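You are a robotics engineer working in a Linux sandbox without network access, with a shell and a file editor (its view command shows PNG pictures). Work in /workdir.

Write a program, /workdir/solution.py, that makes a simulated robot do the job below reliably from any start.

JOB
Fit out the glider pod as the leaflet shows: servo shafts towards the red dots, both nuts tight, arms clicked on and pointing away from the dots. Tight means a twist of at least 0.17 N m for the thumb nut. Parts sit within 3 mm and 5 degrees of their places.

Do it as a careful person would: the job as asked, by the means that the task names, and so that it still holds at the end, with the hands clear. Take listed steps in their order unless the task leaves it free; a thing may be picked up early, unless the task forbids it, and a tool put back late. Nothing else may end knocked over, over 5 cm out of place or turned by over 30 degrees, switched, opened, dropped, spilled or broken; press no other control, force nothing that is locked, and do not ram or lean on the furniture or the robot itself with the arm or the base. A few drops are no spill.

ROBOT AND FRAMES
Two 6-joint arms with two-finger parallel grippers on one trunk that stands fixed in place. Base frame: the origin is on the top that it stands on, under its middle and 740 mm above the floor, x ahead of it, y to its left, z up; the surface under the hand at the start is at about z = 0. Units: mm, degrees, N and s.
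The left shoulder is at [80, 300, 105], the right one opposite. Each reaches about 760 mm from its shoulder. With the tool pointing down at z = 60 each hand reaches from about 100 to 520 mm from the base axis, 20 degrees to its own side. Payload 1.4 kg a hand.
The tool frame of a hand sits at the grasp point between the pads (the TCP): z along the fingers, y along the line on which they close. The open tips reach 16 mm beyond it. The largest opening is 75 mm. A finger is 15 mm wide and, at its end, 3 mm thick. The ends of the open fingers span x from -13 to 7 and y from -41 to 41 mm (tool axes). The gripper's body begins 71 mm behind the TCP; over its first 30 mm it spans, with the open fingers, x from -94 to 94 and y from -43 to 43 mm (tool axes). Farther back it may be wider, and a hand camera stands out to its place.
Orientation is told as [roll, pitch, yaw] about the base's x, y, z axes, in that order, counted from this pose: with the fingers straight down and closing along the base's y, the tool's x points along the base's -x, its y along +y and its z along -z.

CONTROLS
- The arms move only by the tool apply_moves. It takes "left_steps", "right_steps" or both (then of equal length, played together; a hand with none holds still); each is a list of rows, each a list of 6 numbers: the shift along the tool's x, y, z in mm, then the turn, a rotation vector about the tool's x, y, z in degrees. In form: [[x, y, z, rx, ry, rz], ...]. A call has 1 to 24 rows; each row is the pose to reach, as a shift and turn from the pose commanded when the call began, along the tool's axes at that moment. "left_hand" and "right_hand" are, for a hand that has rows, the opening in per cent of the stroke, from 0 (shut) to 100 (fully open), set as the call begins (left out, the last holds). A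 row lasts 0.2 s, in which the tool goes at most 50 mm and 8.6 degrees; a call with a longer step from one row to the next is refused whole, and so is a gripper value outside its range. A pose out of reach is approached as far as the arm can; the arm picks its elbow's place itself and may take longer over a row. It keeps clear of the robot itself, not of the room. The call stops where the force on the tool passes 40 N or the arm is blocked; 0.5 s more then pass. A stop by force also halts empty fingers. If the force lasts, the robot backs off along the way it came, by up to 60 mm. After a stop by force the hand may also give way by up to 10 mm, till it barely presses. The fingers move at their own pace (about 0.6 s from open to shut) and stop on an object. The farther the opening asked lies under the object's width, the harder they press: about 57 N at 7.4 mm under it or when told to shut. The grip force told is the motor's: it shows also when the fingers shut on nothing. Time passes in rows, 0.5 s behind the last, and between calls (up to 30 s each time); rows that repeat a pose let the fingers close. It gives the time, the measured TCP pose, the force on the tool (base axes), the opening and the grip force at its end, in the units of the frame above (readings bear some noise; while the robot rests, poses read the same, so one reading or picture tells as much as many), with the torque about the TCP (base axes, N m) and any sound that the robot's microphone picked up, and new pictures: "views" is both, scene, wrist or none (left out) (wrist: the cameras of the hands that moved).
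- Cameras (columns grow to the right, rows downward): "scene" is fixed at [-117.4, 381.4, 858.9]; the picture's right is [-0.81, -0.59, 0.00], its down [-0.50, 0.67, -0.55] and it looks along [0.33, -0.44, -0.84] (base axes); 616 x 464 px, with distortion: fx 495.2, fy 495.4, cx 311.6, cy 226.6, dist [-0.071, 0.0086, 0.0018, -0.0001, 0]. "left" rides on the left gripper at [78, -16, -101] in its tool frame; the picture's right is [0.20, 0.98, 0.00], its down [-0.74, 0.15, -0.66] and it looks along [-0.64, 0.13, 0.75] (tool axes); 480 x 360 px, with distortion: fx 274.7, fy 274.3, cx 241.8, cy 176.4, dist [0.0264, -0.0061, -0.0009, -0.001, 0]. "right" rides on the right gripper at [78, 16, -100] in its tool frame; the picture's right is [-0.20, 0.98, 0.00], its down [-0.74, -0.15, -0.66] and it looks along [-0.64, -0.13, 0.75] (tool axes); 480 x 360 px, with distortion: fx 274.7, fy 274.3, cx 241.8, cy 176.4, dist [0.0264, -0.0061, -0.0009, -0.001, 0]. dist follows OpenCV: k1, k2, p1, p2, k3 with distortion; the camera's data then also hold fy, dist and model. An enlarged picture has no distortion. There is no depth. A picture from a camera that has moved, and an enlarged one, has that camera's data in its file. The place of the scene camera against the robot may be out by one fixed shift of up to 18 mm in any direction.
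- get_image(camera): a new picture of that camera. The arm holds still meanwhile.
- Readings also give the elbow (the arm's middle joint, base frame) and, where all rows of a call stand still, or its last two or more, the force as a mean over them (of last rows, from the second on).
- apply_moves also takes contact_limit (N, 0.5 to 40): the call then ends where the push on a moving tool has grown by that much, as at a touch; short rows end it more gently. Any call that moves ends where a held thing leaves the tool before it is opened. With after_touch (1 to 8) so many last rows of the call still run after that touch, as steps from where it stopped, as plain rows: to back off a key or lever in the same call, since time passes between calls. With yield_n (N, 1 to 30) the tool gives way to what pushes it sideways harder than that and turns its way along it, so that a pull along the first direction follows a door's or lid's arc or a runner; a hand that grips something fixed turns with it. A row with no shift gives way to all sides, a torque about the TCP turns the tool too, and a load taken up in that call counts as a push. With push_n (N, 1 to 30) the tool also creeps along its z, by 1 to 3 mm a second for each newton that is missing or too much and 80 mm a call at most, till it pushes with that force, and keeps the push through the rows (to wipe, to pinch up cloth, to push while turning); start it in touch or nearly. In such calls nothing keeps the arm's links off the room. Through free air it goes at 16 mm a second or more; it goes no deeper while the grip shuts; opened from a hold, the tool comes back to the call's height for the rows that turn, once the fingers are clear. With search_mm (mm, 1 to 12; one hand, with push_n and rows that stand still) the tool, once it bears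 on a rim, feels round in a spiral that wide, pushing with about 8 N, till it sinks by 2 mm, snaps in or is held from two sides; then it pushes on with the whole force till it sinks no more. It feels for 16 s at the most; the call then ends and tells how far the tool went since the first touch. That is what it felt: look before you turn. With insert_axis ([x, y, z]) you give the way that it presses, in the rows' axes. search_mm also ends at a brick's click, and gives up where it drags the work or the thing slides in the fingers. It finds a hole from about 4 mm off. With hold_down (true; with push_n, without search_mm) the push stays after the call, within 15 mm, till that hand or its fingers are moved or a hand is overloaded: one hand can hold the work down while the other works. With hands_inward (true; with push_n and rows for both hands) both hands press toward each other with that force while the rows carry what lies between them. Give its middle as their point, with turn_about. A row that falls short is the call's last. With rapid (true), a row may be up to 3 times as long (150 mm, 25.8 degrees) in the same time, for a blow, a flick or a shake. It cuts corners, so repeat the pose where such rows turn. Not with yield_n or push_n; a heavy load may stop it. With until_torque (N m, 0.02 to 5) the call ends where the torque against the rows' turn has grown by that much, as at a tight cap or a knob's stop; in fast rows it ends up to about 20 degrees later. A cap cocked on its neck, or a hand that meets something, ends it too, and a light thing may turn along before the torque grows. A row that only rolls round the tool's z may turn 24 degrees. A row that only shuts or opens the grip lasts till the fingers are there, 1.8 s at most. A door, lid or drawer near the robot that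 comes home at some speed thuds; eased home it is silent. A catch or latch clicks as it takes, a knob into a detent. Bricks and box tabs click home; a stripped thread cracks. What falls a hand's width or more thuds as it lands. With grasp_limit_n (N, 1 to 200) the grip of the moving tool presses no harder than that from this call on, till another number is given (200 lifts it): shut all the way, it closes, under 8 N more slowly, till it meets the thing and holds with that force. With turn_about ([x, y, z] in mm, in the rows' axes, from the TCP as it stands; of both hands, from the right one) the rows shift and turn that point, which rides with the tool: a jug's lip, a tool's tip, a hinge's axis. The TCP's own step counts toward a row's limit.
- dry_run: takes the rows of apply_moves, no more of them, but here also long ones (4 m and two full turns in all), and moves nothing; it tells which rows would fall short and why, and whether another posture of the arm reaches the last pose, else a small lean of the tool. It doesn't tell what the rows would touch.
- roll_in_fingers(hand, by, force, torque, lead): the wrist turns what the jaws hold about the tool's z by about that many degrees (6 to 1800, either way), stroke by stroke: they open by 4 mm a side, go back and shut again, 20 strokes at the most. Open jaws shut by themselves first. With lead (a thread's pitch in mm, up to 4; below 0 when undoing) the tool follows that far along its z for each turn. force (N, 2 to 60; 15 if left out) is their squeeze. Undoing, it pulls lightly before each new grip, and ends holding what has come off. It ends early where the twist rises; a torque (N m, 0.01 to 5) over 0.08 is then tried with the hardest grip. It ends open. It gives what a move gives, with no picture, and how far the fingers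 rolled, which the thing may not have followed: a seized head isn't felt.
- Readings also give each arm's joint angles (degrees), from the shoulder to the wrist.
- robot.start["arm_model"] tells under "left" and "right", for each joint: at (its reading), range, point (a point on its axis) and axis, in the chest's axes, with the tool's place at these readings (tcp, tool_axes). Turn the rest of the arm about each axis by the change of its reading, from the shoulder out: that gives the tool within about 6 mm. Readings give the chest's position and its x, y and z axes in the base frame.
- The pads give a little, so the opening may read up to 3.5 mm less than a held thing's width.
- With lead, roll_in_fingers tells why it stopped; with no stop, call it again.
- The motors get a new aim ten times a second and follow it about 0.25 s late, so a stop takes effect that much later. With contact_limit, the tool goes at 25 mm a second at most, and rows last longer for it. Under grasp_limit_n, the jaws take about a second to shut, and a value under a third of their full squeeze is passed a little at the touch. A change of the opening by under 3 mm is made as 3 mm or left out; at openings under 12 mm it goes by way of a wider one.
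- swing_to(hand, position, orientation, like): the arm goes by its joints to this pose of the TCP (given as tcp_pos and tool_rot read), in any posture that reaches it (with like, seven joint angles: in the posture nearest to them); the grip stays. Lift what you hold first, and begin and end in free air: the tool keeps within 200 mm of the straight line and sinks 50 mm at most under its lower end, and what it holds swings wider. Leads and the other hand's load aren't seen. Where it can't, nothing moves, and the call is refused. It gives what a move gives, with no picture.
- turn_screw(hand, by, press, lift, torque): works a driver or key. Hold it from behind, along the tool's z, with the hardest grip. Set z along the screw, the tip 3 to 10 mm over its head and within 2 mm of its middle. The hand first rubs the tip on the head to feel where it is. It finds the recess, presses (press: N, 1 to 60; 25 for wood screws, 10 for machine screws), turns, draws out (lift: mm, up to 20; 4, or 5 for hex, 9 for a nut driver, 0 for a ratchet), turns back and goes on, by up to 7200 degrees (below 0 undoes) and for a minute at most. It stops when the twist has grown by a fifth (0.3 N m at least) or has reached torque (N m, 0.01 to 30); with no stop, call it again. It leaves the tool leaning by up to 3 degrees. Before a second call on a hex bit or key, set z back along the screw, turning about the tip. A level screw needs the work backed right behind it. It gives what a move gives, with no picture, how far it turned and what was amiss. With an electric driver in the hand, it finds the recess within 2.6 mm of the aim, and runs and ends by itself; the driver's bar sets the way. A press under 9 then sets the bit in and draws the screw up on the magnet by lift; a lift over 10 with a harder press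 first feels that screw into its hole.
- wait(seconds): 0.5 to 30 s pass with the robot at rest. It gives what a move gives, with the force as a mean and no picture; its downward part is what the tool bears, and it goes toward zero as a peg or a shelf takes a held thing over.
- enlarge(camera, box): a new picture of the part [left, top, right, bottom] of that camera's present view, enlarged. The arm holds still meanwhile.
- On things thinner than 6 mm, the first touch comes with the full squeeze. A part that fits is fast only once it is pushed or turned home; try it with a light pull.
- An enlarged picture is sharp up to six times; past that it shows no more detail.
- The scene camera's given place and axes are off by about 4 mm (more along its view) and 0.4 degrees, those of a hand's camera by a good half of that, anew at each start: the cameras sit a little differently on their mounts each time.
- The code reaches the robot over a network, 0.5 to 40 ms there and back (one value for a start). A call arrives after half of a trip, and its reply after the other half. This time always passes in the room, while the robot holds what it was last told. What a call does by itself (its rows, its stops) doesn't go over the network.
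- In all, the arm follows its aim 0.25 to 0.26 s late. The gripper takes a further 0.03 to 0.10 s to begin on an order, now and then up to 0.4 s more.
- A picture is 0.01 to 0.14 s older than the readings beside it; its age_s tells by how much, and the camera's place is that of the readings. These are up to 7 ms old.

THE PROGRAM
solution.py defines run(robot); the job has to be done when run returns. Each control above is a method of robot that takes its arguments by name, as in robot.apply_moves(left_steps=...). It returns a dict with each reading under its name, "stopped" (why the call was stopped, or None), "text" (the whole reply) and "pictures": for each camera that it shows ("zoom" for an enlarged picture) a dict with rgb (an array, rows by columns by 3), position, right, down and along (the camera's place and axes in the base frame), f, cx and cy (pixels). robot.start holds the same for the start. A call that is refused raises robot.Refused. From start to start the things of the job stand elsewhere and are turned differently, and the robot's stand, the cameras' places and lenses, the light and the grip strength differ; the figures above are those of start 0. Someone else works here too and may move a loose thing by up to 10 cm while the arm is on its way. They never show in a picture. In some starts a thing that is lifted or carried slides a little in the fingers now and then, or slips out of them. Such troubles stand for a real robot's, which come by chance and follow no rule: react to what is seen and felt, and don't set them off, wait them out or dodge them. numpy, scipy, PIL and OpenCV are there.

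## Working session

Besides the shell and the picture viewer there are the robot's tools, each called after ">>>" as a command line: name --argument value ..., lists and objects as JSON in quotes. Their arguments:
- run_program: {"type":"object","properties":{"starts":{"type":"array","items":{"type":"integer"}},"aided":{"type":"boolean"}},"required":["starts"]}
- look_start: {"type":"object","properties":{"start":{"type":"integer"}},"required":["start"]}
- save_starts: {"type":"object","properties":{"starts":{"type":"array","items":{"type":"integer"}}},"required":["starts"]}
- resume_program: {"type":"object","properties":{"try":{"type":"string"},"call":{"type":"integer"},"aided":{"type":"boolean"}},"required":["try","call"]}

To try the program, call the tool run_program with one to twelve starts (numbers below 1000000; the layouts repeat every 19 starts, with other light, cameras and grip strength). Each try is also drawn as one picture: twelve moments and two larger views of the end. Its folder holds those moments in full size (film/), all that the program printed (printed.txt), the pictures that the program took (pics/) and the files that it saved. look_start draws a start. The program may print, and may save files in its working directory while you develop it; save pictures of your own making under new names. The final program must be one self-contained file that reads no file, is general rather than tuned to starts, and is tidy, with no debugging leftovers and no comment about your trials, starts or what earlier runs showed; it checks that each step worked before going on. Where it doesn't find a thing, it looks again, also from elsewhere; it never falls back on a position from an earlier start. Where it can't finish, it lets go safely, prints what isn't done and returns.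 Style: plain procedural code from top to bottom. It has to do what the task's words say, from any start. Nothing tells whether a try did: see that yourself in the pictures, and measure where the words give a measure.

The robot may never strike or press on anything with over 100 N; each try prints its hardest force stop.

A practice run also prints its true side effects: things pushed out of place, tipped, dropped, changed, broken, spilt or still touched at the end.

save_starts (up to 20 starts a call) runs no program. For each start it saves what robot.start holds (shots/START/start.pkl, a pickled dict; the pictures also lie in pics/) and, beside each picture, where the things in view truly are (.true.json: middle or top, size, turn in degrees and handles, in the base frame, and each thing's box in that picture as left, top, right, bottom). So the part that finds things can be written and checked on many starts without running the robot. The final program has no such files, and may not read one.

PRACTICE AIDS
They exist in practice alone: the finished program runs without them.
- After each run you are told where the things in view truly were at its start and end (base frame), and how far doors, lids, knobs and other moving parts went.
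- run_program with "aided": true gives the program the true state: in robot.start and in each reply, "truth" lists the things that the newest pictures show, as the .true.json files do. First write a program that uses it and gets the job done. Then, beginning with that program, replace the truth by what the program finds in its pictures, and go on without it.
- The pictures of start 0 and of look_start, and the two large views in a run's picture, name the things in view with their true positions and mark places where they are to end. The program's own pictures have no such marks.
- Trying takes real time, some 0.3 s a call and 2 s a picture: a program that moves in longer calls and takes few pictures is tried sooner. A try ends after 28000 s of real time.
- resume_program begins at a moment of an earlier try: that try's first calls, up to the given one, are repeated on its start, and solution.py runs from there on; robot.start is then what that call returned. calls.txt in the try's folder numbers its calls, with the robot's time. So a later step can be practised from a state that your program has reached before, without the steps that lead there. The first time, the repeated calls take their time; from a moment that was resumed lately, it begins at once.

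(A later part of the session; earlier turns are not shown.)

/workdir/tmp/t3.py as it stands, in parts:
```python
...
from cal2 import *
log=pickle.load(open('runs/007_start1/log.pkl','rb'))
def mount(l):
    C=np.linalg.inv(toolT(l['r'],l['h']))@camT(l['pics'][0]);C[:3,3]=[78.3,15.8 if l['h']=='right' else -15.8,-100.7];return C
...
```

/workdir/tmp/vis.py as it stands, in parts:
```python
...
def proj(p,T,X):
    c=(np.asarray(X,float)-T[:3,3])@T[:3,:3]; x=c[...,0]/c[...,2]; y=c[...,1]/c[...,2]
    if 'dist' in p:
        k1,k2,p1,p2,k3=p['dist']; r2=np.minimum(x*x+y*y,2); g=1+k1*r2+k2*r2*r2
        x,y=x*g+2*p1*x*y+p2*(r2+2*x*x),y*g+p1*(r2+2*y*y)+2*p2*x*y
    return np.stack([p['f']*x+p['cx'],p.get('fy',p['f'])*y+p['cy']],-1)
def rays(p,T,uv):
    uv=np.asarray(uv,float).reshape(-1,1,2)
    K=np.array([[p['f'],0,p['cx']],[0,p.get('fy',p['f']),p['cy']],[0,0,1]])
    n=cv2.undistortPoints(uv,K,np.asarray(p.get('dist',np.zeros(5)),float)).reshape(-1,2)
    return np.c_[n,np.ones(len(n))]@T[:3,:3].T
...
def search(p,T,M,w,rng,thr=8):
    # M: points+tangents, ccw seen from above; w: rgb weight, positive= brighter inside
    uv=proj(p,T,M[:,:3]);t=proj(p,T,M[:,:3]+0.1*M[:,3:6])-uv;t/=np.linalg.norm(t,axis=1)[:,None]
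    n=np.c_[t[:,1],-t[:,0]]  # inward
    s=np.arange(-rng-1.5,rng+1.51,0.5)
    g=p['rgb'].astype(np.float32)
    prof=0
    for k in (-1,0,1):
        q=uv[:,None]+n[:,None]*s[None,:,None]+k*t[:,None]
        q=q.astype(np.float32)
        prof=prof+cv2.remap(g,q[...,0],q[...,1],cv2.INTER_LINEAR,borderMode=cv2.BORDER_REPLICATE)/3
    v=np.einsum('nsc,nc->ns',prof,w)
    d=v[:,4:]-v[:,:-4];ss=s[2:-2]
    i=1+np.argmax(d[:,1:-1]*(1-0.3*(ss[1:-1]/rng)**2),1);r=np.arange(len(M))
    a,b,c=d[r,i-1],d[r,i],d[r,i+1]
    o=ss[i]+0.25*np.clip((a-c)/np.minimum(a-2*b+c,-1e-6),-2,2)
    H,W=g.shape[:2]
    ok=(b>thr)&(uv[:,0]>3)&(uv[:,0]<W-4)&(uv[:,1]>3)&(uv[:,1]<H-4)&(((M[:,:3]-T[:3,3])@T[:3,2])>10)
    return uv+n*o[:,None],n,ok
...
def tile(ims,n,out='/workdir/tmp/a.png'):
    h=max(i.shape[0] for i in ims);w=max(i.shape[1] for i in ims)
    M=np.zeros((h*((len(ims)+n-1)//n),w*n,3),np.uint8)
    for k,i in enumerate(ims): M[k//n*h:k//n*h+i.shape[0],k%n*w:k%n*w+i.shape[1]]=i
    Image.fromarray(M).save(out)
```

```bash
cd /workdir && mkdir -p src
cat > src/a_base.py <<'E'
"""Fits out the glider pod: servos, clamp frame, thumb nuts, servo arms and battery.

Poses are 4 x 4 matrices in the base frame (mm). A hand has a read pose, which the motors report,
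and a true pose, which is worked out from what its camera sees of the pod.
"""
from types import SimpleNamespace

import cv2
import numpy as np
from scipy.optimize import least_squares
from scipy.spatial.transform import Rotation

inv, norm = np.linalg.inv, np.linalg.norm


# ---------------------------------------------------------------- poses

def shifted(x=0.0, y=0.0, z=0.0, rx=0.0, ry=0.0, rz=0.0):
    """The pose of a shift and a rotation vector in degrees."""
    pose = np.eye(4)
    pose[:3, :3] = cv2.Rodrigues(np.radians([rx, ry, rz]))[0]
    pose[:3, 3] = x, y, z
    return pose


def as_step(pose):
    """The six numbers that shifted() turns into this pose."""
    return np.r_[pose[:3, 3], Rotation.from_matrix(pose[:3, :3]).as_rotvec(degrees=True)]


def turned_about(point, turn):
    pose = shifted(0, 0, 0, *turn)
    pose[:3, 3] = point - pose[:3, :3] @ point
    return pose


def carried(pose, points):
    return np.asarray(points, float) @ pose[:3, :3].T + pose[:3, 3]


def yaw_of(pose):
    return np.degrees(np.arctan2(pose[1, 0], pose[0, 0]))


def tilt_of(pose):
    return np.degrees(np.arccos(min(1.0, abs(pose[2, 2]))))


def levelled(pose):
    return shifted(*pose[:3, 3], rz=yaw_of(pose))


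def raised(pose, height):
    return shifted(z=height) @ pose


def apart(one, other):
    """The level distance between two poses."""
    return norm(one[:2, 3] - other[:2, 3])


def wrapped(angle):
    return (angle + 180) % 360 - 180


DOWN = shifted(ry=180)   # the tool with its fingers down and its camera looking along +x


# ---------------------------------------------------------------- the arms' kinematics

CAMERA_PLACE = {"left": (78.3, -15.8, -100.7), "right": (78.3, 15.8, -100.7)}
# Spread of the errors: six joint offsets, four joints' sag, the base's shift and tilt, the camera's seat.
ERROR_SPREAD = np.r_[[1.5] * 6, 0.2, 0.3, 1.0, 1.0, 8, 8, 4, 0.8, 0.8, [0.7] * 3, [0.3] * 3]


def new_hand(start, name):
    model = start["arm_model"][name]
    real = [i for i, axis in enumerate(model["axis"]) if any(axis)]
    chest = np.array(start["chest position"])
    axes = np.array(model["axis"])[real]
    tool = np.eye(4)
    tool[:3, :3] = Rotation.from_matrix(np.array(model["tool_axes"]).T).as_matrix()
    tool[:3, 3] = chest + model["tcp"]
    hand = SimpleNamespace(
        name=name, side=1 if name == "left" else -1, real=real, tool_at=tool,
        at=np.array(model["at"])[real], limits=np.array(model["range"])[real],
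        points=np.array(model["point"])[real] + chest, axes=axes / norm(axes, axis=1)[:, None],
        errors=np.zeros(len(ERROR_SPREAD)), sightings=[], patch=np.eye(4))
    take_readings(hand, start)
    hand.aim = hand.read
    picture = start["pictures"][name]
    hand.mount = inv(hand.read) @ stated_camera(picture)
    hand.mount[:3, 3] = CAMERA_PLACE[name]
    return hand


def take_readings(hand, reply):
    hand.read = shifted(*reply[hand.name + "_tcp_pos"])
    hand.read[:3, :3] = Rotation.from_euler("xyz", reply[hand.name + "_tool_rot"], degrees=True).as_matrix()
    hand.read = hand.read @ DOWN
    hand.joints = np.array(reply[hand.name + "_joint angles"])[hand.real]
    hand.width = reply[hand.name + "_gripper_width"]


def stated_camera(picture):
    pose = shifted(*picture["position"])
    pose[:3, :3] = Rotation.from_matrix(np.c_[picture["right"], picture["down"], picture["along"]]).as_matrix()
    return pose


def chain(hand, joints):
    """The tool's pose at these joint angles, and a point on each joint's axis and its direction."""
    pose, points, axes = np.eye(4), [], []
    for point, axis, angle in zip(hand.points, hand.axes, joints - hand.at):
        points.append(pose[:3, :3] @ point + pose[:3, 3])
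        axes.append(pose[:3, :3] @ axis)
        pose = pose @ turned_about(point, axis * angle)
    return pose @ hand.tool_at, np.array(points), np.array(axes)


def arm_error(posture, errors):
    """What takes a read pose to the true one in this posture, as chain() gives it."""
    tool, points, axes = posture
    weight_at = carried(tool, (-35, 0, -120))
    loads = np.cross(weight_at - points, (0, 0, -0.012))
    angles = errors[:6] + np.r_[0, errors[6:10], 0] * (loads * axes).sum(1)
    pose = shifted(*errors[10:13]) @ turned_about(points[0], (*errors[13:15], 0))
    for point, axis, angle in zip(points, axes, angles):
        pose = pose @ turned_about(point, axis * angle)
    return pose


def true_tool(hand):
    return hand.patch @ arm_error(chain(hand, hand.joints), hand.errors) @ hand.read @ shifted(*hand.errors[15:])


def calibrate(hand):
    """Fits the arm's errors to all places where its camera was found to be."""
    def misses(errors):
        rows = [errors / ERROR_SPREAD]
        for posture, read, seen in hand.sightings:
            miss = as_step(inv(seen) @ arm_error(posture, errors) @ read @ shifted(*errors[15:]))
            rows.append(miss / (0.5, 0.5, 0.5, 0.2, 0.2, 0.15))
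        return np.concatenate(rows)
    hand.errors = least_squares(misses, hand.errors, loss="soft_l1", f_scale=2.0, max_nfev=8).x
    hand.patch = np.eye(4)
E
cat > src/c_vision.py <<'E'


# ---------------------------------------------------------------- fitting outlines to pictures

def pixels(view, points):
    """Where points, given in the camera's frame, lie in its picture."""
    depth = np.maximum(points[..., 2], 1.0)
    x, y = points[..., 0] / depth, points[..., 1] / depth
    k1, k2, p1, p2, _ = view.dist
    r2 = np.minimum(x * x + y * y, 2.0)
    grow = 1 + k1 * r2 + k2 * r2 * r2
    u = x * grow + 2 * p1 * x * y + p2 * (r2 + 2 * x * x)
    v = y * grow + 2 * p2 * x * y + p1 * (r2 + 2 * y * y)
    return np.stack([view.fx * u + view.cx, view.fy * v + view.cy], -1)


def new_view(picture, camera):
    return SimpleNamespace(
        rgb=picture["rgb"].astype(np.float32), camera=camera, fx=picture["f"], fy=picture.get("fy", picture["f"]),
        cx=picture["cx"], cy=picture["cy"], dist=np.asarray(picture.get("dist", np.zeros(5)), float), hidden=None)


def in_sight(view, uv, border=3):
    """Which of these pixels lie in the picture and are not covered by the hand."""
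    rows, columns = view.rgb.shape[:2]
    u, v = uv[..., 0], uv[..., 1]
    inside = (u > border) & (u < columns - 1 - border) & (v > border) & (v < rows - 1 - border)
    if view.hidden is not None:
        inside &= ~view.hidden[np.clip(v, 0, rows - 1).astype(int), np.clip(u, 0, columns - 1).astype(int)]
    return inside


def edge_places(view, outline, pose):
    """The outline's points that this view should show: in the thing's frame, in pixels, and the way inward."""
    to_camera = inv(view.camera) @ pose
    eye = inv(to_camera)[:3, 3]
    points, along, inward = outline[:, 0:3].copy(), outline[:, 3:6], outline[:, 6:9]
    facing = ((eye - points) * inward).sum(1) < 0
    points[:, 2] = np.where(facing, outline[:, 9], points[:, 2])
    usable = np.isfinite(points[:, 2])
    points[~usable] = 0
    seen = carried(to_camera, points)
    uv = pixels(view, seen)
    tangent = pixels(view, carried(to_camera, points + 0.1 * along)) - uv
    across = tangent[:, ::-1] * (1, -1) / np.maximum(norm(tangent, axis=1), 1e-9)[:, None]
    across *= np.sign(((pixels(view, carried(to_camera, points + 0.1 * inward)) - uv) * across).sum(1))[:, None]
    usable &= (seen[:, 2] > 20) & in_sight(view, uv)
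    return points[usable], uv[usable], across[usable], outline[usable, 10:13], view.fx / seen[usable, 2]


def find_edges(view, uv, across, colours, reach):
    """How far inward from each pixel, within its reach, the colour changes most as expected; and by how much."""
    steps = np.linspace(-1, 1, 25)[None] * reach[:, None]
    half = np.maximum(0.9, reach / 10)[:, None]
    sideways = across[:, ::-1] * (1, -1)
    rise = 0
    for sign in (1, -1):
        for lane in (-1, 0, 1):
            at = (uv + lane * sideways)[:, None] + across[:, None] * (steps + sign * half)[..., None]
            samples = cv2.remap(view.rgb, at.astype(np.float32), None, cv2.INTER_LINEAR, borderMode=cv2.BORDER_REPLICATE)
            rise = rise + sign * np.einsum("nsc,nc->ns", samples, colours) / 3
    favoured = rise * (1 - 0.4 * np.linspace(-1, 1, 25) ** 2)
    peak = np.zeros(rise.shape, bool)
    peak[:, 1:-1] = (rise[:, 1:-1] >= rise[:, :-2]) & (rise[:, 1:-1] >= rise[:, 2:])
    best = np.clip(np.argmax(np.where(peak, favoured, -1e9), 1), 1, 23)
    row = np.arange(len(uv))
    before, top, after = rise[row, best - 1], rise[row, best], rise[row, best + 1]
    fine = np.clip(0.5 * (before - after) / np.minimum(before - 2 * top + after, -1e-6), -1, 1)
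    return steps[row, best] + fine * reach / 12, np.where(peak[row, best], top, 0)


def fit(views, outline, guess, spread, reach):
    """Moves a thing from its guessed pose till its outline lies on the edges in the views.

    spread tells how far it may be off along and about its own axes, and reach (mm) how far edges are
    looked for at first. Gives the pose, the share of the points in sight that found their edge, and their number.
    """
    pose, stiffness = guess, 1 / np.asarray(spread, float) ** 2
    reaches = [reach * 0.6 ** k for k in range(9) if reach * 0.6 ** k > 0.9] + [0.8, 0.8]
    nudges = [shifted(*step) for step in np.eye(6) * 0.01]
    for reach in reaches:
        slopes, misses, scales, count = [], [], [], 0
        for view in views:
            points, uv, across, colours, zoom = edge_places(view, outline, pose)
            if not len(points):
                continue
            span = np.maximum(reach * zoom, 2.0)
            offset, rise = find_edges(view, uv, across, colours, span)
            good = rise > 9
            count += len(points)
            to_camera = inv(view.camera) @ pose
            moved = [((pixels(view, carried(to_camera @ nudge, points)) - uv) * across).sum(1) / 0.01 for nudge in nudges]
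            slopes.append(np.array(moved).T[good])
            misses.append(offset[good])
            scales.append(span[good] / 4)
        if sum(map(len, misses)) < 6:
            return SimpleNamespace(pose=guess, share=0.0, hits=0)
        slopes, misses, scales = np.vstack(slopes), np.concatenate(misses), np.concatenate(scales)
        strayed, step = as_step(inv(guess) @ pose), np.zeros(6)
        for soften in (3, 2, 1.3, 1, 1):
            weights = 1 / (1 + ((misses - slopes @ step) / (scales * soften)) ** 2) ** 2 / scales ** 2
            step = np.linalg.solve(slopes.T @ (slopes * weights[:, None]) + np.diag(stiffness),
                                   slopes.T @ (weights * misses) - stiffness * strayed)
        pose = pose @ shifted(*step)
    hits = int((abs(misses - slopes @ step) < 1.5 * scales).sum())
    return SimpleNamespace(pose=pose, share=hits / count, hits=hits)
E
cat > src/b_edges.py <<'E'


# ---------------------------------------------------------------- the things' outlines
# An outline is a list of edge points: place, direction along and inward, the height of the edge where its
# wall faces the camera, and the mix of red, green and blue that rises from the outside to the inside.

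BRIGHT, DARK = np.ones(3) / 3, -np.ones(3) / 3
RED, BLUE = np.array([1.0, -1.0, 0.0]), np.array([-0.25, -0.25, 0.8])
UNSEEN = np.nan


def edge(start, end, height, colour, foot=None, gap=3.0):
    """Points along a level edge that has the inside on its left."""
    start, end = np.array(start, float), np.array(end, float)
    length = norm(end - start)
    count = max(2, round(length / gap))
    dx, dy = (end - start) / length
    return np.array([[*(start + (end - start) * (k + 0.5) / count), height, dx, dy, 0, -dy, dx, 0,
                      height if foot is None else foot, *colour] for k in range(count)])


def polygon(corners, height, colour, foot=None, gap=3.0):
    return np.vstack([edge(a, b, height, colour, foot, gap) for a, b in zip(corners, corners[1:] + corners[:1])])


def box_corners(x, y, half_x, half_y):
    return [(x - half_x, y - half_y), (x + half_x, y - half_y), (x + half_x, y + half_y), (x - half_x, y + half_y)]


def circle(x, y, radius, height, colour, foot=None, count=12, arc=(0, 360)):
    angles = np.radians(arc[0] + (arc[1] - arc[0]) * (np.arange(count) + 0.5) / count)
    return np.array([[x + radius * c, y + radius * s, height, -s, c, 0, -c, -s, 0,
                      height if foot is None else foot, *colour] for c, s in zip(np.cos(angles), np.sin(angles))])
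E
cat > tmp/lib0.py <<'E'
exec(''.join(open(f'/workdir/src/{n}.py').read() for n in('a_base','b_edges','c_vision')))
import pickle
from PIL import Image
np.set_printoptions(precision=2,suppress=True,linewidth=200)
from vis import tile
def overlay(view,outline,pose,sc=1):
    im=cv2.resize(np.clip(255*(view.rgb/255)**.7,0,255).astype(np.uint8),None,fx=sc,fy=sc,interpolation=cv2.INTER_CUBIC)
    for u in (edge_places(view,outline,pose)[1]+.5)*sc-.5: cv2.circle(im,(int(u[0]*8),int(u[1]*8)),8,(255,0,255),-1,cv2.LINE_AA,3)
    return im
E
cat > tmp/fing.py <<'E'
import sys;sys.path.insert(0,'tmp')
from lib0 import *
import vis
log=pickle.load(open('runs/007_start1/log.pkl','rb'))
st=pickle.load(open('shots/1/start.pkl','rb'))
h=new_hand(st,'right');C=h.mount.copy();C[:3,3]+=[-1.05,-2.17,5.0]
# silhouette of the fingers, triangulated over the openings
def contour(p):
    g=p['rgb'].astype(float);m=((g[...,1]-g[...,0])<8)&(g.sum(2)<190)
    n,lab=cv2.connectedComponents(cv2.morphologyEx(m.astype(np.uint8),cv2.MORPH_OPEN,np.ones((3,3))))
    return lab
ims=[]
for i in (0,1,2):
    p=log[i]['pics'][1];w=log[i]['r']['right_gripper_width']
    g=p['rgb'].astype(float);v=g[...,1]
    for side in(-1,):
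        out=[]
        top=int(vis.proj(p,C,[7,side*w/2,15.7])[1])
        for r in range(top+6,356,12):
            d=np.diff(cv2.GaussianBlur(v,(0,0),.7)[r,:260]);a=np.argmin(d);b=np.argmax(d)
            sub=lambda k:k+.5+.5*(d[k-1]-d[k+1])/(d[k-1]-2*d[k]+d[k+1])
            ra=vis.rays(p,C,[(sub(a),r),(sub(b),r)])
            X=C[:3,3]+ra[1]*(side*w/2-C[1,3])/ra[1][1]
            Y=C[:3,3]+ra[0]*(8-C[0,3])/ra[0][0]
            print(i,r,'pad',X[[0,2]],'outer(x=8)',np.r_[-Y[1]-w/2,Y[2]])
E
python3 tmp/fing.py
```

```text
0 182 pad [ 5.49 15.45] outer(x=8) [ 3.21 12.96]
0 194 pad [ 1.63 15.49] outer(x=8) [4.07 8.35]
0 206 pad [-2.22 15.35] outer(x=8) [4.83 3.96]
0 218 pad [-4.72 13.45] outer(x=8) [ 5.61 -0.2 ]
0 230 pad [-6.87 11.13] outer(x=8) [ 6.31 -4.19]
0 242 pad [-8.91  8.72] outer(x=8) [ 7.02 -7.98]
0 254 pad [-10.98   6.38] outer(x=8) [  7.88 -11.56]
0 266 pad [-13.01   4.03] outer(x=8) [  9.19 -14.89]
0 278 pad [-15.14   1.8 ] outer(x=8) [ 10.56 -18.07]
0 290 pad [-16.96  -0.69] outer(x=8) [ 11.88 -21.12]
0 302 pad [-18.69  -3.23] outer(x=8) [  1.99 -26.06]
0 314 pad [-20.44  -5.7 ] outer(x=8) [  2.21 -28.97]
0 326 pad [-22.17  -8.14] outer(x=8) [  2.37 -31.78]
0 338 pad [-23.82 -10.61] outer(x=8) [  2.52 -34.48]
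0 350 pad [-25.47 -13.03] outer(x=8) [  2.71 -37.06]
1 170 pad [ 5.68 15.03] outer(x=8) [ 3.3  12.71]
1 182 pad [ 1.99 15.04] outer(x=8) [4.16 8.09]
1 194 pad [-1.88 15.12] outer(x=8) [4.94 3.68]
1 206 pad [-4.3  13.23] outer(x=8) [ 5.71 -0.5 ]
1 218 pad [-6.3  10.83] outer(x=8) [ 6.43 -4.49]
1 230 pad [-8.48  8.67] outer(x=8) [ 7.11 -8.29]
1 242 pad [-10.44   6.28] outer(x=8) [  7.96 -11.87]
1 254 pad [-12.52   4.05] outer(x=8) [  9.3  -15.18]
1 266 pad [-14.45   1.7 ] outer(x=8) [ 10.66 -18.35]
1 278 pad [-16.22  -0.77] outer(x=8) [ 11.94 -21.39]
1 290 pad [-17.75  -3.42] outer(x=8) [ 13.19 -24.32]
1 302 pad [-19.31  -5.99] outer(x=8) [ 14.39 -27.14]
1 314 pad [-20.85  -8.51] outer(x=8) [ 15.52 -29.86]
1 326 pad [-22.44 -10.95] outer(x=8) [ 16.65 -32.47]
1 338 pad [-23.98 -13.38] outer(x=8) [ 17.72 -34.99]
1 350 pad [-25.48 -15.79] outer(x=8) [ 18.73 -37.43]
2 161 pad [ 6.77 13.86] outer(x=8) [ 3.41 13.09]
2 173 pad [ 3.17 13.94] outer(x=8) [4.25 8.4 ]
2 185 pad [-0.44 13.84] outer(x=8) [5.08 3.97]
2 197 pad [-3.11 12.4 ] outer(x=8) [ 5.85 -0.25]
2 209 pad [-5.18 10.17] outer(x=8) [ 6.57 -4.26]
2 221 pad [-7.21  7.92] outer(x=8) [ 7.27 -8.08]
2 233 pad [-9.08  5.52] outer(x=8) [  8.05 -11.7 ]
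2 245 pad [-11.14   3.36] outer(x=8) [  9.36 -15.03]
2 257 pad [-13.01   1.03] outer(x=8) [ 10.74 -18.2 ]
2 269 pad [-14.59  -1.56] outer(x=8) [ 12.   -21.26]
2 281 pad [-16.08  -4.18] outer(x=8) [ 13.25 -24.18]
2 293 pad [-17.43  -6.85] outer(x=8) [ 14.45 -27.  ]
2 305 pad [-18.58  -9.63] outer(x=8) [ 15.6  -29.71]
2 317 pad [-20.01 -12.11] outer(x=8) [ 16.71 -32.33]
2 329 pad [-21.29 -14.65] outer(x=8) [ 17.78 -34.85]
2 341 pad [-22.4  -17.26] outer(x=8) [ 18.82 -37.28]
2 353 pad [-23.66 -19.7 ] outer(x=8) [ 19.81 -39.62]
```

```bash
cd /workdir && cat >> src/b_edges.py <<'E'


def ridge(corners, inward, colour, gap=2.0):
    """Points along a line through corners in space."""
    rows = []
    for start, end in zip(np.array(corners[:-1], float), np.array(corners[1:], float)):
        count = max(2, round(norm(end - start) / gap))
        for k in range(count):
            point = start + (end - start) * (k + 0.5) / count
            rows.append([*point, *(end - start) / norm(end - start), *inward, point[2], *colour])
    return np.array(rows)


def finger_outline(width):
    rows = []
    for side in (-1, 1):
        back = [(8, side * (width / 2 + y), z) for y, z in ((3.25, 12.8), (5.65, -0.3), (7.9, -11.7), (13.2, -24.2))]
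        pad = [(x, side * width / 2, z) for x, z in ((6, 15.4), (-2.8, 15.3), (-4.6, 13.4), (-15, 1.8), (-22, -8))]
        rows += [ridge(back, (0, -side, 0), DARK), ridge(pad, (0, side, 0), DARK)]
    return np.vstack(rows)
E
cat > tmp/fing2.py <<'E'
import sys;sys.path.insert(0,'tmp')
from lib0 import *
A=[];ims=[]
for s in range(19):
    st=pickle.load(open(f'shots/{s}/start.pkl','rb'));row=[]
    for n in('right','left'):
        h=new_hand(st,n);v=new_view(st['pictures'][n],h.mount);o=finger_outline(h.width)
        f=fit([v],o,np.eye(4),[4,4,5,.3,.3,.3],7)
        C=inv(f.pose)@h.mount;d=as_step(inv(h.mount)@C);A.append(np.r_[C[:3,3]-h.mount[:3,3],d])
        row+=[round(f.share,2),A[-1][:3],d[3:]]
        if s<3: ims.append(overlay(v,o,f.pose,2)[150:500,220:780])
    print(s,*row)
A=np.array(A);print(A[::2].mean(0),A[1::2].mean(0),A.std(0),sep='\n');tile(ims,2)
E
python3 tmp/fing2.py
```

```text
0 1.0 [-1.1   2.27  0.36] [-0.1   0.02  0.04] 0.94 [ 1.71 -0.96  3.87] [-0.18  0.13  0.13]
1 1.0 [-0.3  -1.48  4.69] [-0.16 -0.09 -0.11] 0.62 [-0.51  1.13  1.97] [-0.12  0.    0.05]
2 0.99 [ 3.01  0.48 -3.41] [-0.06 -0.09  0.02] 0.84 [2.79 0.84 0.09] [0.02 0.13 0.14]
3 0.97 [3.5  1.27 1.52] [-0.22 -0.08 -0.08] 0.99 [ 3.52 -0.43  1.85] [-0.31  0.08  0.09]
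4 0.94 [ 6.22 -1.1  -3.61] [-0.26 -0.07 -0.04] 0.65 [ 3.33 -2.45 -1.58] [-0.06  0.04  0.12]
5 0.99 [1.61 1.43 3.69] [-0.24 -0.02  0.06] 0.85 [ 3.23 -2.14 -2.17] [-0.08  0.15  0.05]
6 1.0 [-0.83 -0.06  3.46] [-0.33 -0.11 -0.23] 0.81 [ 4.23 -1.55 -2.81] [-0.14  0.04 -0.12]
7 0.99 [ 0.98 -0.96  3.12] [-0.32 -0.06 -0.24] 0.71 [ 1.84 -0.05  2.39] [-0.03  0.14 -0.05]
8 0.97 [-2.84 -0.65  2.21] [-0.17 -0.01  0.07] 0.84 [3.4  0.02 0.44] [-0.27  0.01 -0.11]
9 0.99 [ 4.   -1.88 -1.66] [-0.19 -0.05  0.04] 0.91 [ 2.13 -2.42  2.66] [-0.21  0.18  0.26]
10 0.99 [0.15 1.76 5.4 ] [-0.4   0.01  0.04] 0.84 [ 3.7  -3.36  0.17] [-0.11  0.12  0.13]
11 1.0 [ 1.68  1.23 -0.14] [-0.33 -0.06 -0.3 ] 0.91 [-0.21 -1.32  0.23] [-0.21  0.1   0.08]
12 1.0 [1.21 0.14 4.34] [-0.24 -0.   -0.04] 0.9 [ 1.82 -1.03  1.65] [-0.18  0.13  0.26]
13 1.0 [1.5  1.04 2.85] [-0.25 -0.08 -0.09] 0.81 [2.64 2.37 2.64] [0.01 0.12 0.07]
14 1.0 [ 4.66  0.78 -1.85] [-0.09  0.    0.04] 0.99 [ 5.33 -2.77 -3.61] [-0.35  0.22  0.35]
15 0.99 [ 1.96 -0.47  0.18] [-0.1   0.03  0.06] 1.0 [ 1.34 -1.67  3.26] [-0.22  0.21  0.43]
16 1.0 [1.2  1.71 0.2 ] [-0.17  0.    0.06] 0.57 [ 5.3   1.38 -2.47] [-0.12  0.11  0.18]
17 1.0 [2.35 2.39 1.  ] [-0.27 -0.11 -0.29] 0.91 [-0.55 -0.08  2.49] [-0.26  0.16  0.37]
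18 0.99 [ 6.09  0.35 -1.48] [-0.29 -0.08 -0.05] 0.82 [ 3.52 -1.34 -0.49] [-0.24  0.11 -0.01]
[ 1.85  0.43  1.1   0.05 -2.15 -0.42 -0.22 -0.05 -0.06]
[ 2.56 -0.83  0.56 -0.3  -2.38 -1.33 -0.16  0.11  0.13]
[2.05 1.51 2.43 1.4  1.23 2.93 0.1  0.1  0.16]
```

```bash
cd /workdir && cat src/a_base.py
```

```text
"""Fits out the glider pod: servos, clamp frame, thumb nuts, servo arms and battery.

Poses are 4 x 4 matrices in the base frame (mm). A hand has a read pose, which the motors report,
and a true pose, which is worked out from what its camera sees of the pod.
"""
from types import SimpleNamespace

import cv2
import numpy as np
from scipy.optimize import least_squares
from scipy.spatial.transform import Rotation

inv, norm = np.linalg.inv, np.linalg.norm


# ---------------------------------------------------------------- poses

def shifted(x=0.0, y=0.0, z=0.0, rx=0.0, ry=0.0, rz=0.0):
    """The pose of a shift and a rotation vector in degrees."""
    pose = np.eye(4)
    pose[:3, :3] = cv2.Rodrigues(np.radians([rx, ry, rz]))[0]
    pose[:3, 3] = x, y, z
    return pose


def as_step(pose):
    """The six numbers that shifted() turns into this pose."""
    return np.r_[pose[:3, 3], Rotation.from_matrix(pose[:3, :3]).as_rotvec(degrees=True)]


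def turned_about(point, turn):
    pose = shifted(0, 0, 0, *turn)
    pose[:3, 3] = point - pose[:3, :3] @ point
    return pose


def carried(pose, points):
    return np.asarray(points, float) @ pose[:3, :3].T + pose[:3, 3]


def yaw_of(pose):
    return np.degrees(np.arctan2(pose[1, 0], pose[0, 0]))


def tilt_of(pose):
    return np.degrees(np.arccos(min(1.0, abs(pose[2, 2]))))


def levelled(pose):
    return shifted(*pose[:3, 3], rz=yaw_of(pose))


def raised(pose, height):
    return shifted(z=height) @ pose


def apart(one, other):
    """The level distance between two poses."""
    return norm(one[:2, 3] - other[:2, 3])


def wrapped(angle):
    return (angle + 180) % 360 - 180


DOWN = shifted(ry=180)   # the tool with its fingers down and its camera looking along +x


# ---------------------------------------------------------------- the arms' kinematics

CAMERA_PLACE = {"left": (78.3, -15.8, -100.7), "right": (78.3, 15.8, -100.7)}
# Spread of the errors: six joint offsets, four joints' sag, the base's shift and tilt, the camera's seat.
ERROR_SPREAD = np.r_[[1.5] * 6, 0.2, 0.3, 1.0, 1.0, 8, 8, 4, 0.8, 0.8, [0.7] * 3, [0.3] * 3]


def new_hand(start, name):
    model = start["arm_model"][name]
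    real = [i for i, axis in enumerate(model["axis"]) if any(axis)]
    chest = np.array(start["chest position"])
    axes = np.array(model["axis"])[real]
    tool = np.eye(4)
    tool[:3, :3] = Rotation.from_matrix(np.array(model["tool_axes"]).T).as_matrix()
    tool[:3, 3] = chest + model["tcp"]
    hand = SimpleNamespace(
        name=name, side=1 if name == "left" else -1, real=real, tool_at=tool,
        at=np.array(model["at"])[real], limits=np.array(model["range"])[real],
        points=np.array(model["point"])[real] + chest, axes=axes / norm(axes, axis=1)[:, None],
        errors=np.zeros(len(ERROR_SPREAD)), sightings=[], patch=np.eye(4))
    take_readings(hand, start)
    hand.aim = hand.read
    picture = start["pictures"][name]
    hand.mount = inv(hand.read) @ stated_camera(picture)
    hand.mount[:3, 3] = CAMERA_PLACE[name]
    return hand


def take_readings(hand, reply):
    hand.read = shifted(*reply[hand.name + "_tcp_pos"])
    hand.read[:3, :3] = Rotation.from_euler("xyz", reply[hand.name + "_tool_rot"], degrees=True).as_matrix()
    hand.read = hand.read @ DOWN
    hand.joints = np.array(reply[hand.name + "_joint angles"])[hand.real]
    hand.width = reply[hand.name + "_gripper_width"]


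def stated_camera(picture):
    pose = shifted(*picture["position"])
    pose[:3, :3] = Rotation.from_matrix(np.c_[picture["right"], picture["down"], picture["along"]]).as_matrix()
    return pose


def chain(hand, joints):
    """The tool's pose at these joint angles, and a point on each joint's axis and its direction."""
    pose, points, axes = np.eye(4), [], []
    for point, axis, angle in zip(hand.points, hand.axes, joints - hand.at):
        points.append(pose[:3, :3] @ point + pose[:3, 3])
        axes.append(pose[:3, :3] @ axis)
        pose = pose @ turned_about(point, axis * angle)
    return pose @ hand.tool_at, np.array(points), np.array(axes)


def arm_error(posture, errors):
    """What takes a read pose to the true one in this posture, as chain() gives it."""
    tool, points, axes = posture
    weight_at = carried(tool, (-35, 0, -120))
    loads = np.cross(weight_at - points, (0, 0, -0.012))
    angles = errors[:6] + np.r_[0, errors[6:10], 0] * (loads * axes).sum(1)
    pose = shifted(*errors[10:13]) @ turned_about(points[0], (*errors[13:15], 0))
    for point, axis, angle in zip(points, axes, angles):
        pose = pose @ turned_about(point, axis * angle)
    return pose


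def true_tool(hand):
    return hand.patch @ arm_error(chain(hand, hand.joints), hand.errors) @ hand.read @ shifted(*hand.errors[15:])


def calibrate(hand):
    """Fits the arm's errors to all places where its camera was found to be."""
    def misses(errors):
        rows = [errors / ERROR_SPREAD]
        for posture, read, seen in hand.sightings:
            miss = as_step(inv(seen) @ arm_error(posture, errors) @ read @ shifted(*errors[15:]))
            rows.append(miss / (0.5, 0.5, 0.5, 0.2, 0.2, 0.15))
        return np.concatenate(rows)
    hand.errors = least_squares(misses, hand.errors, loss="soft_l1", f_scale=2.0, max_nfev=8).x
    hand.patch = np.eye(4)
```

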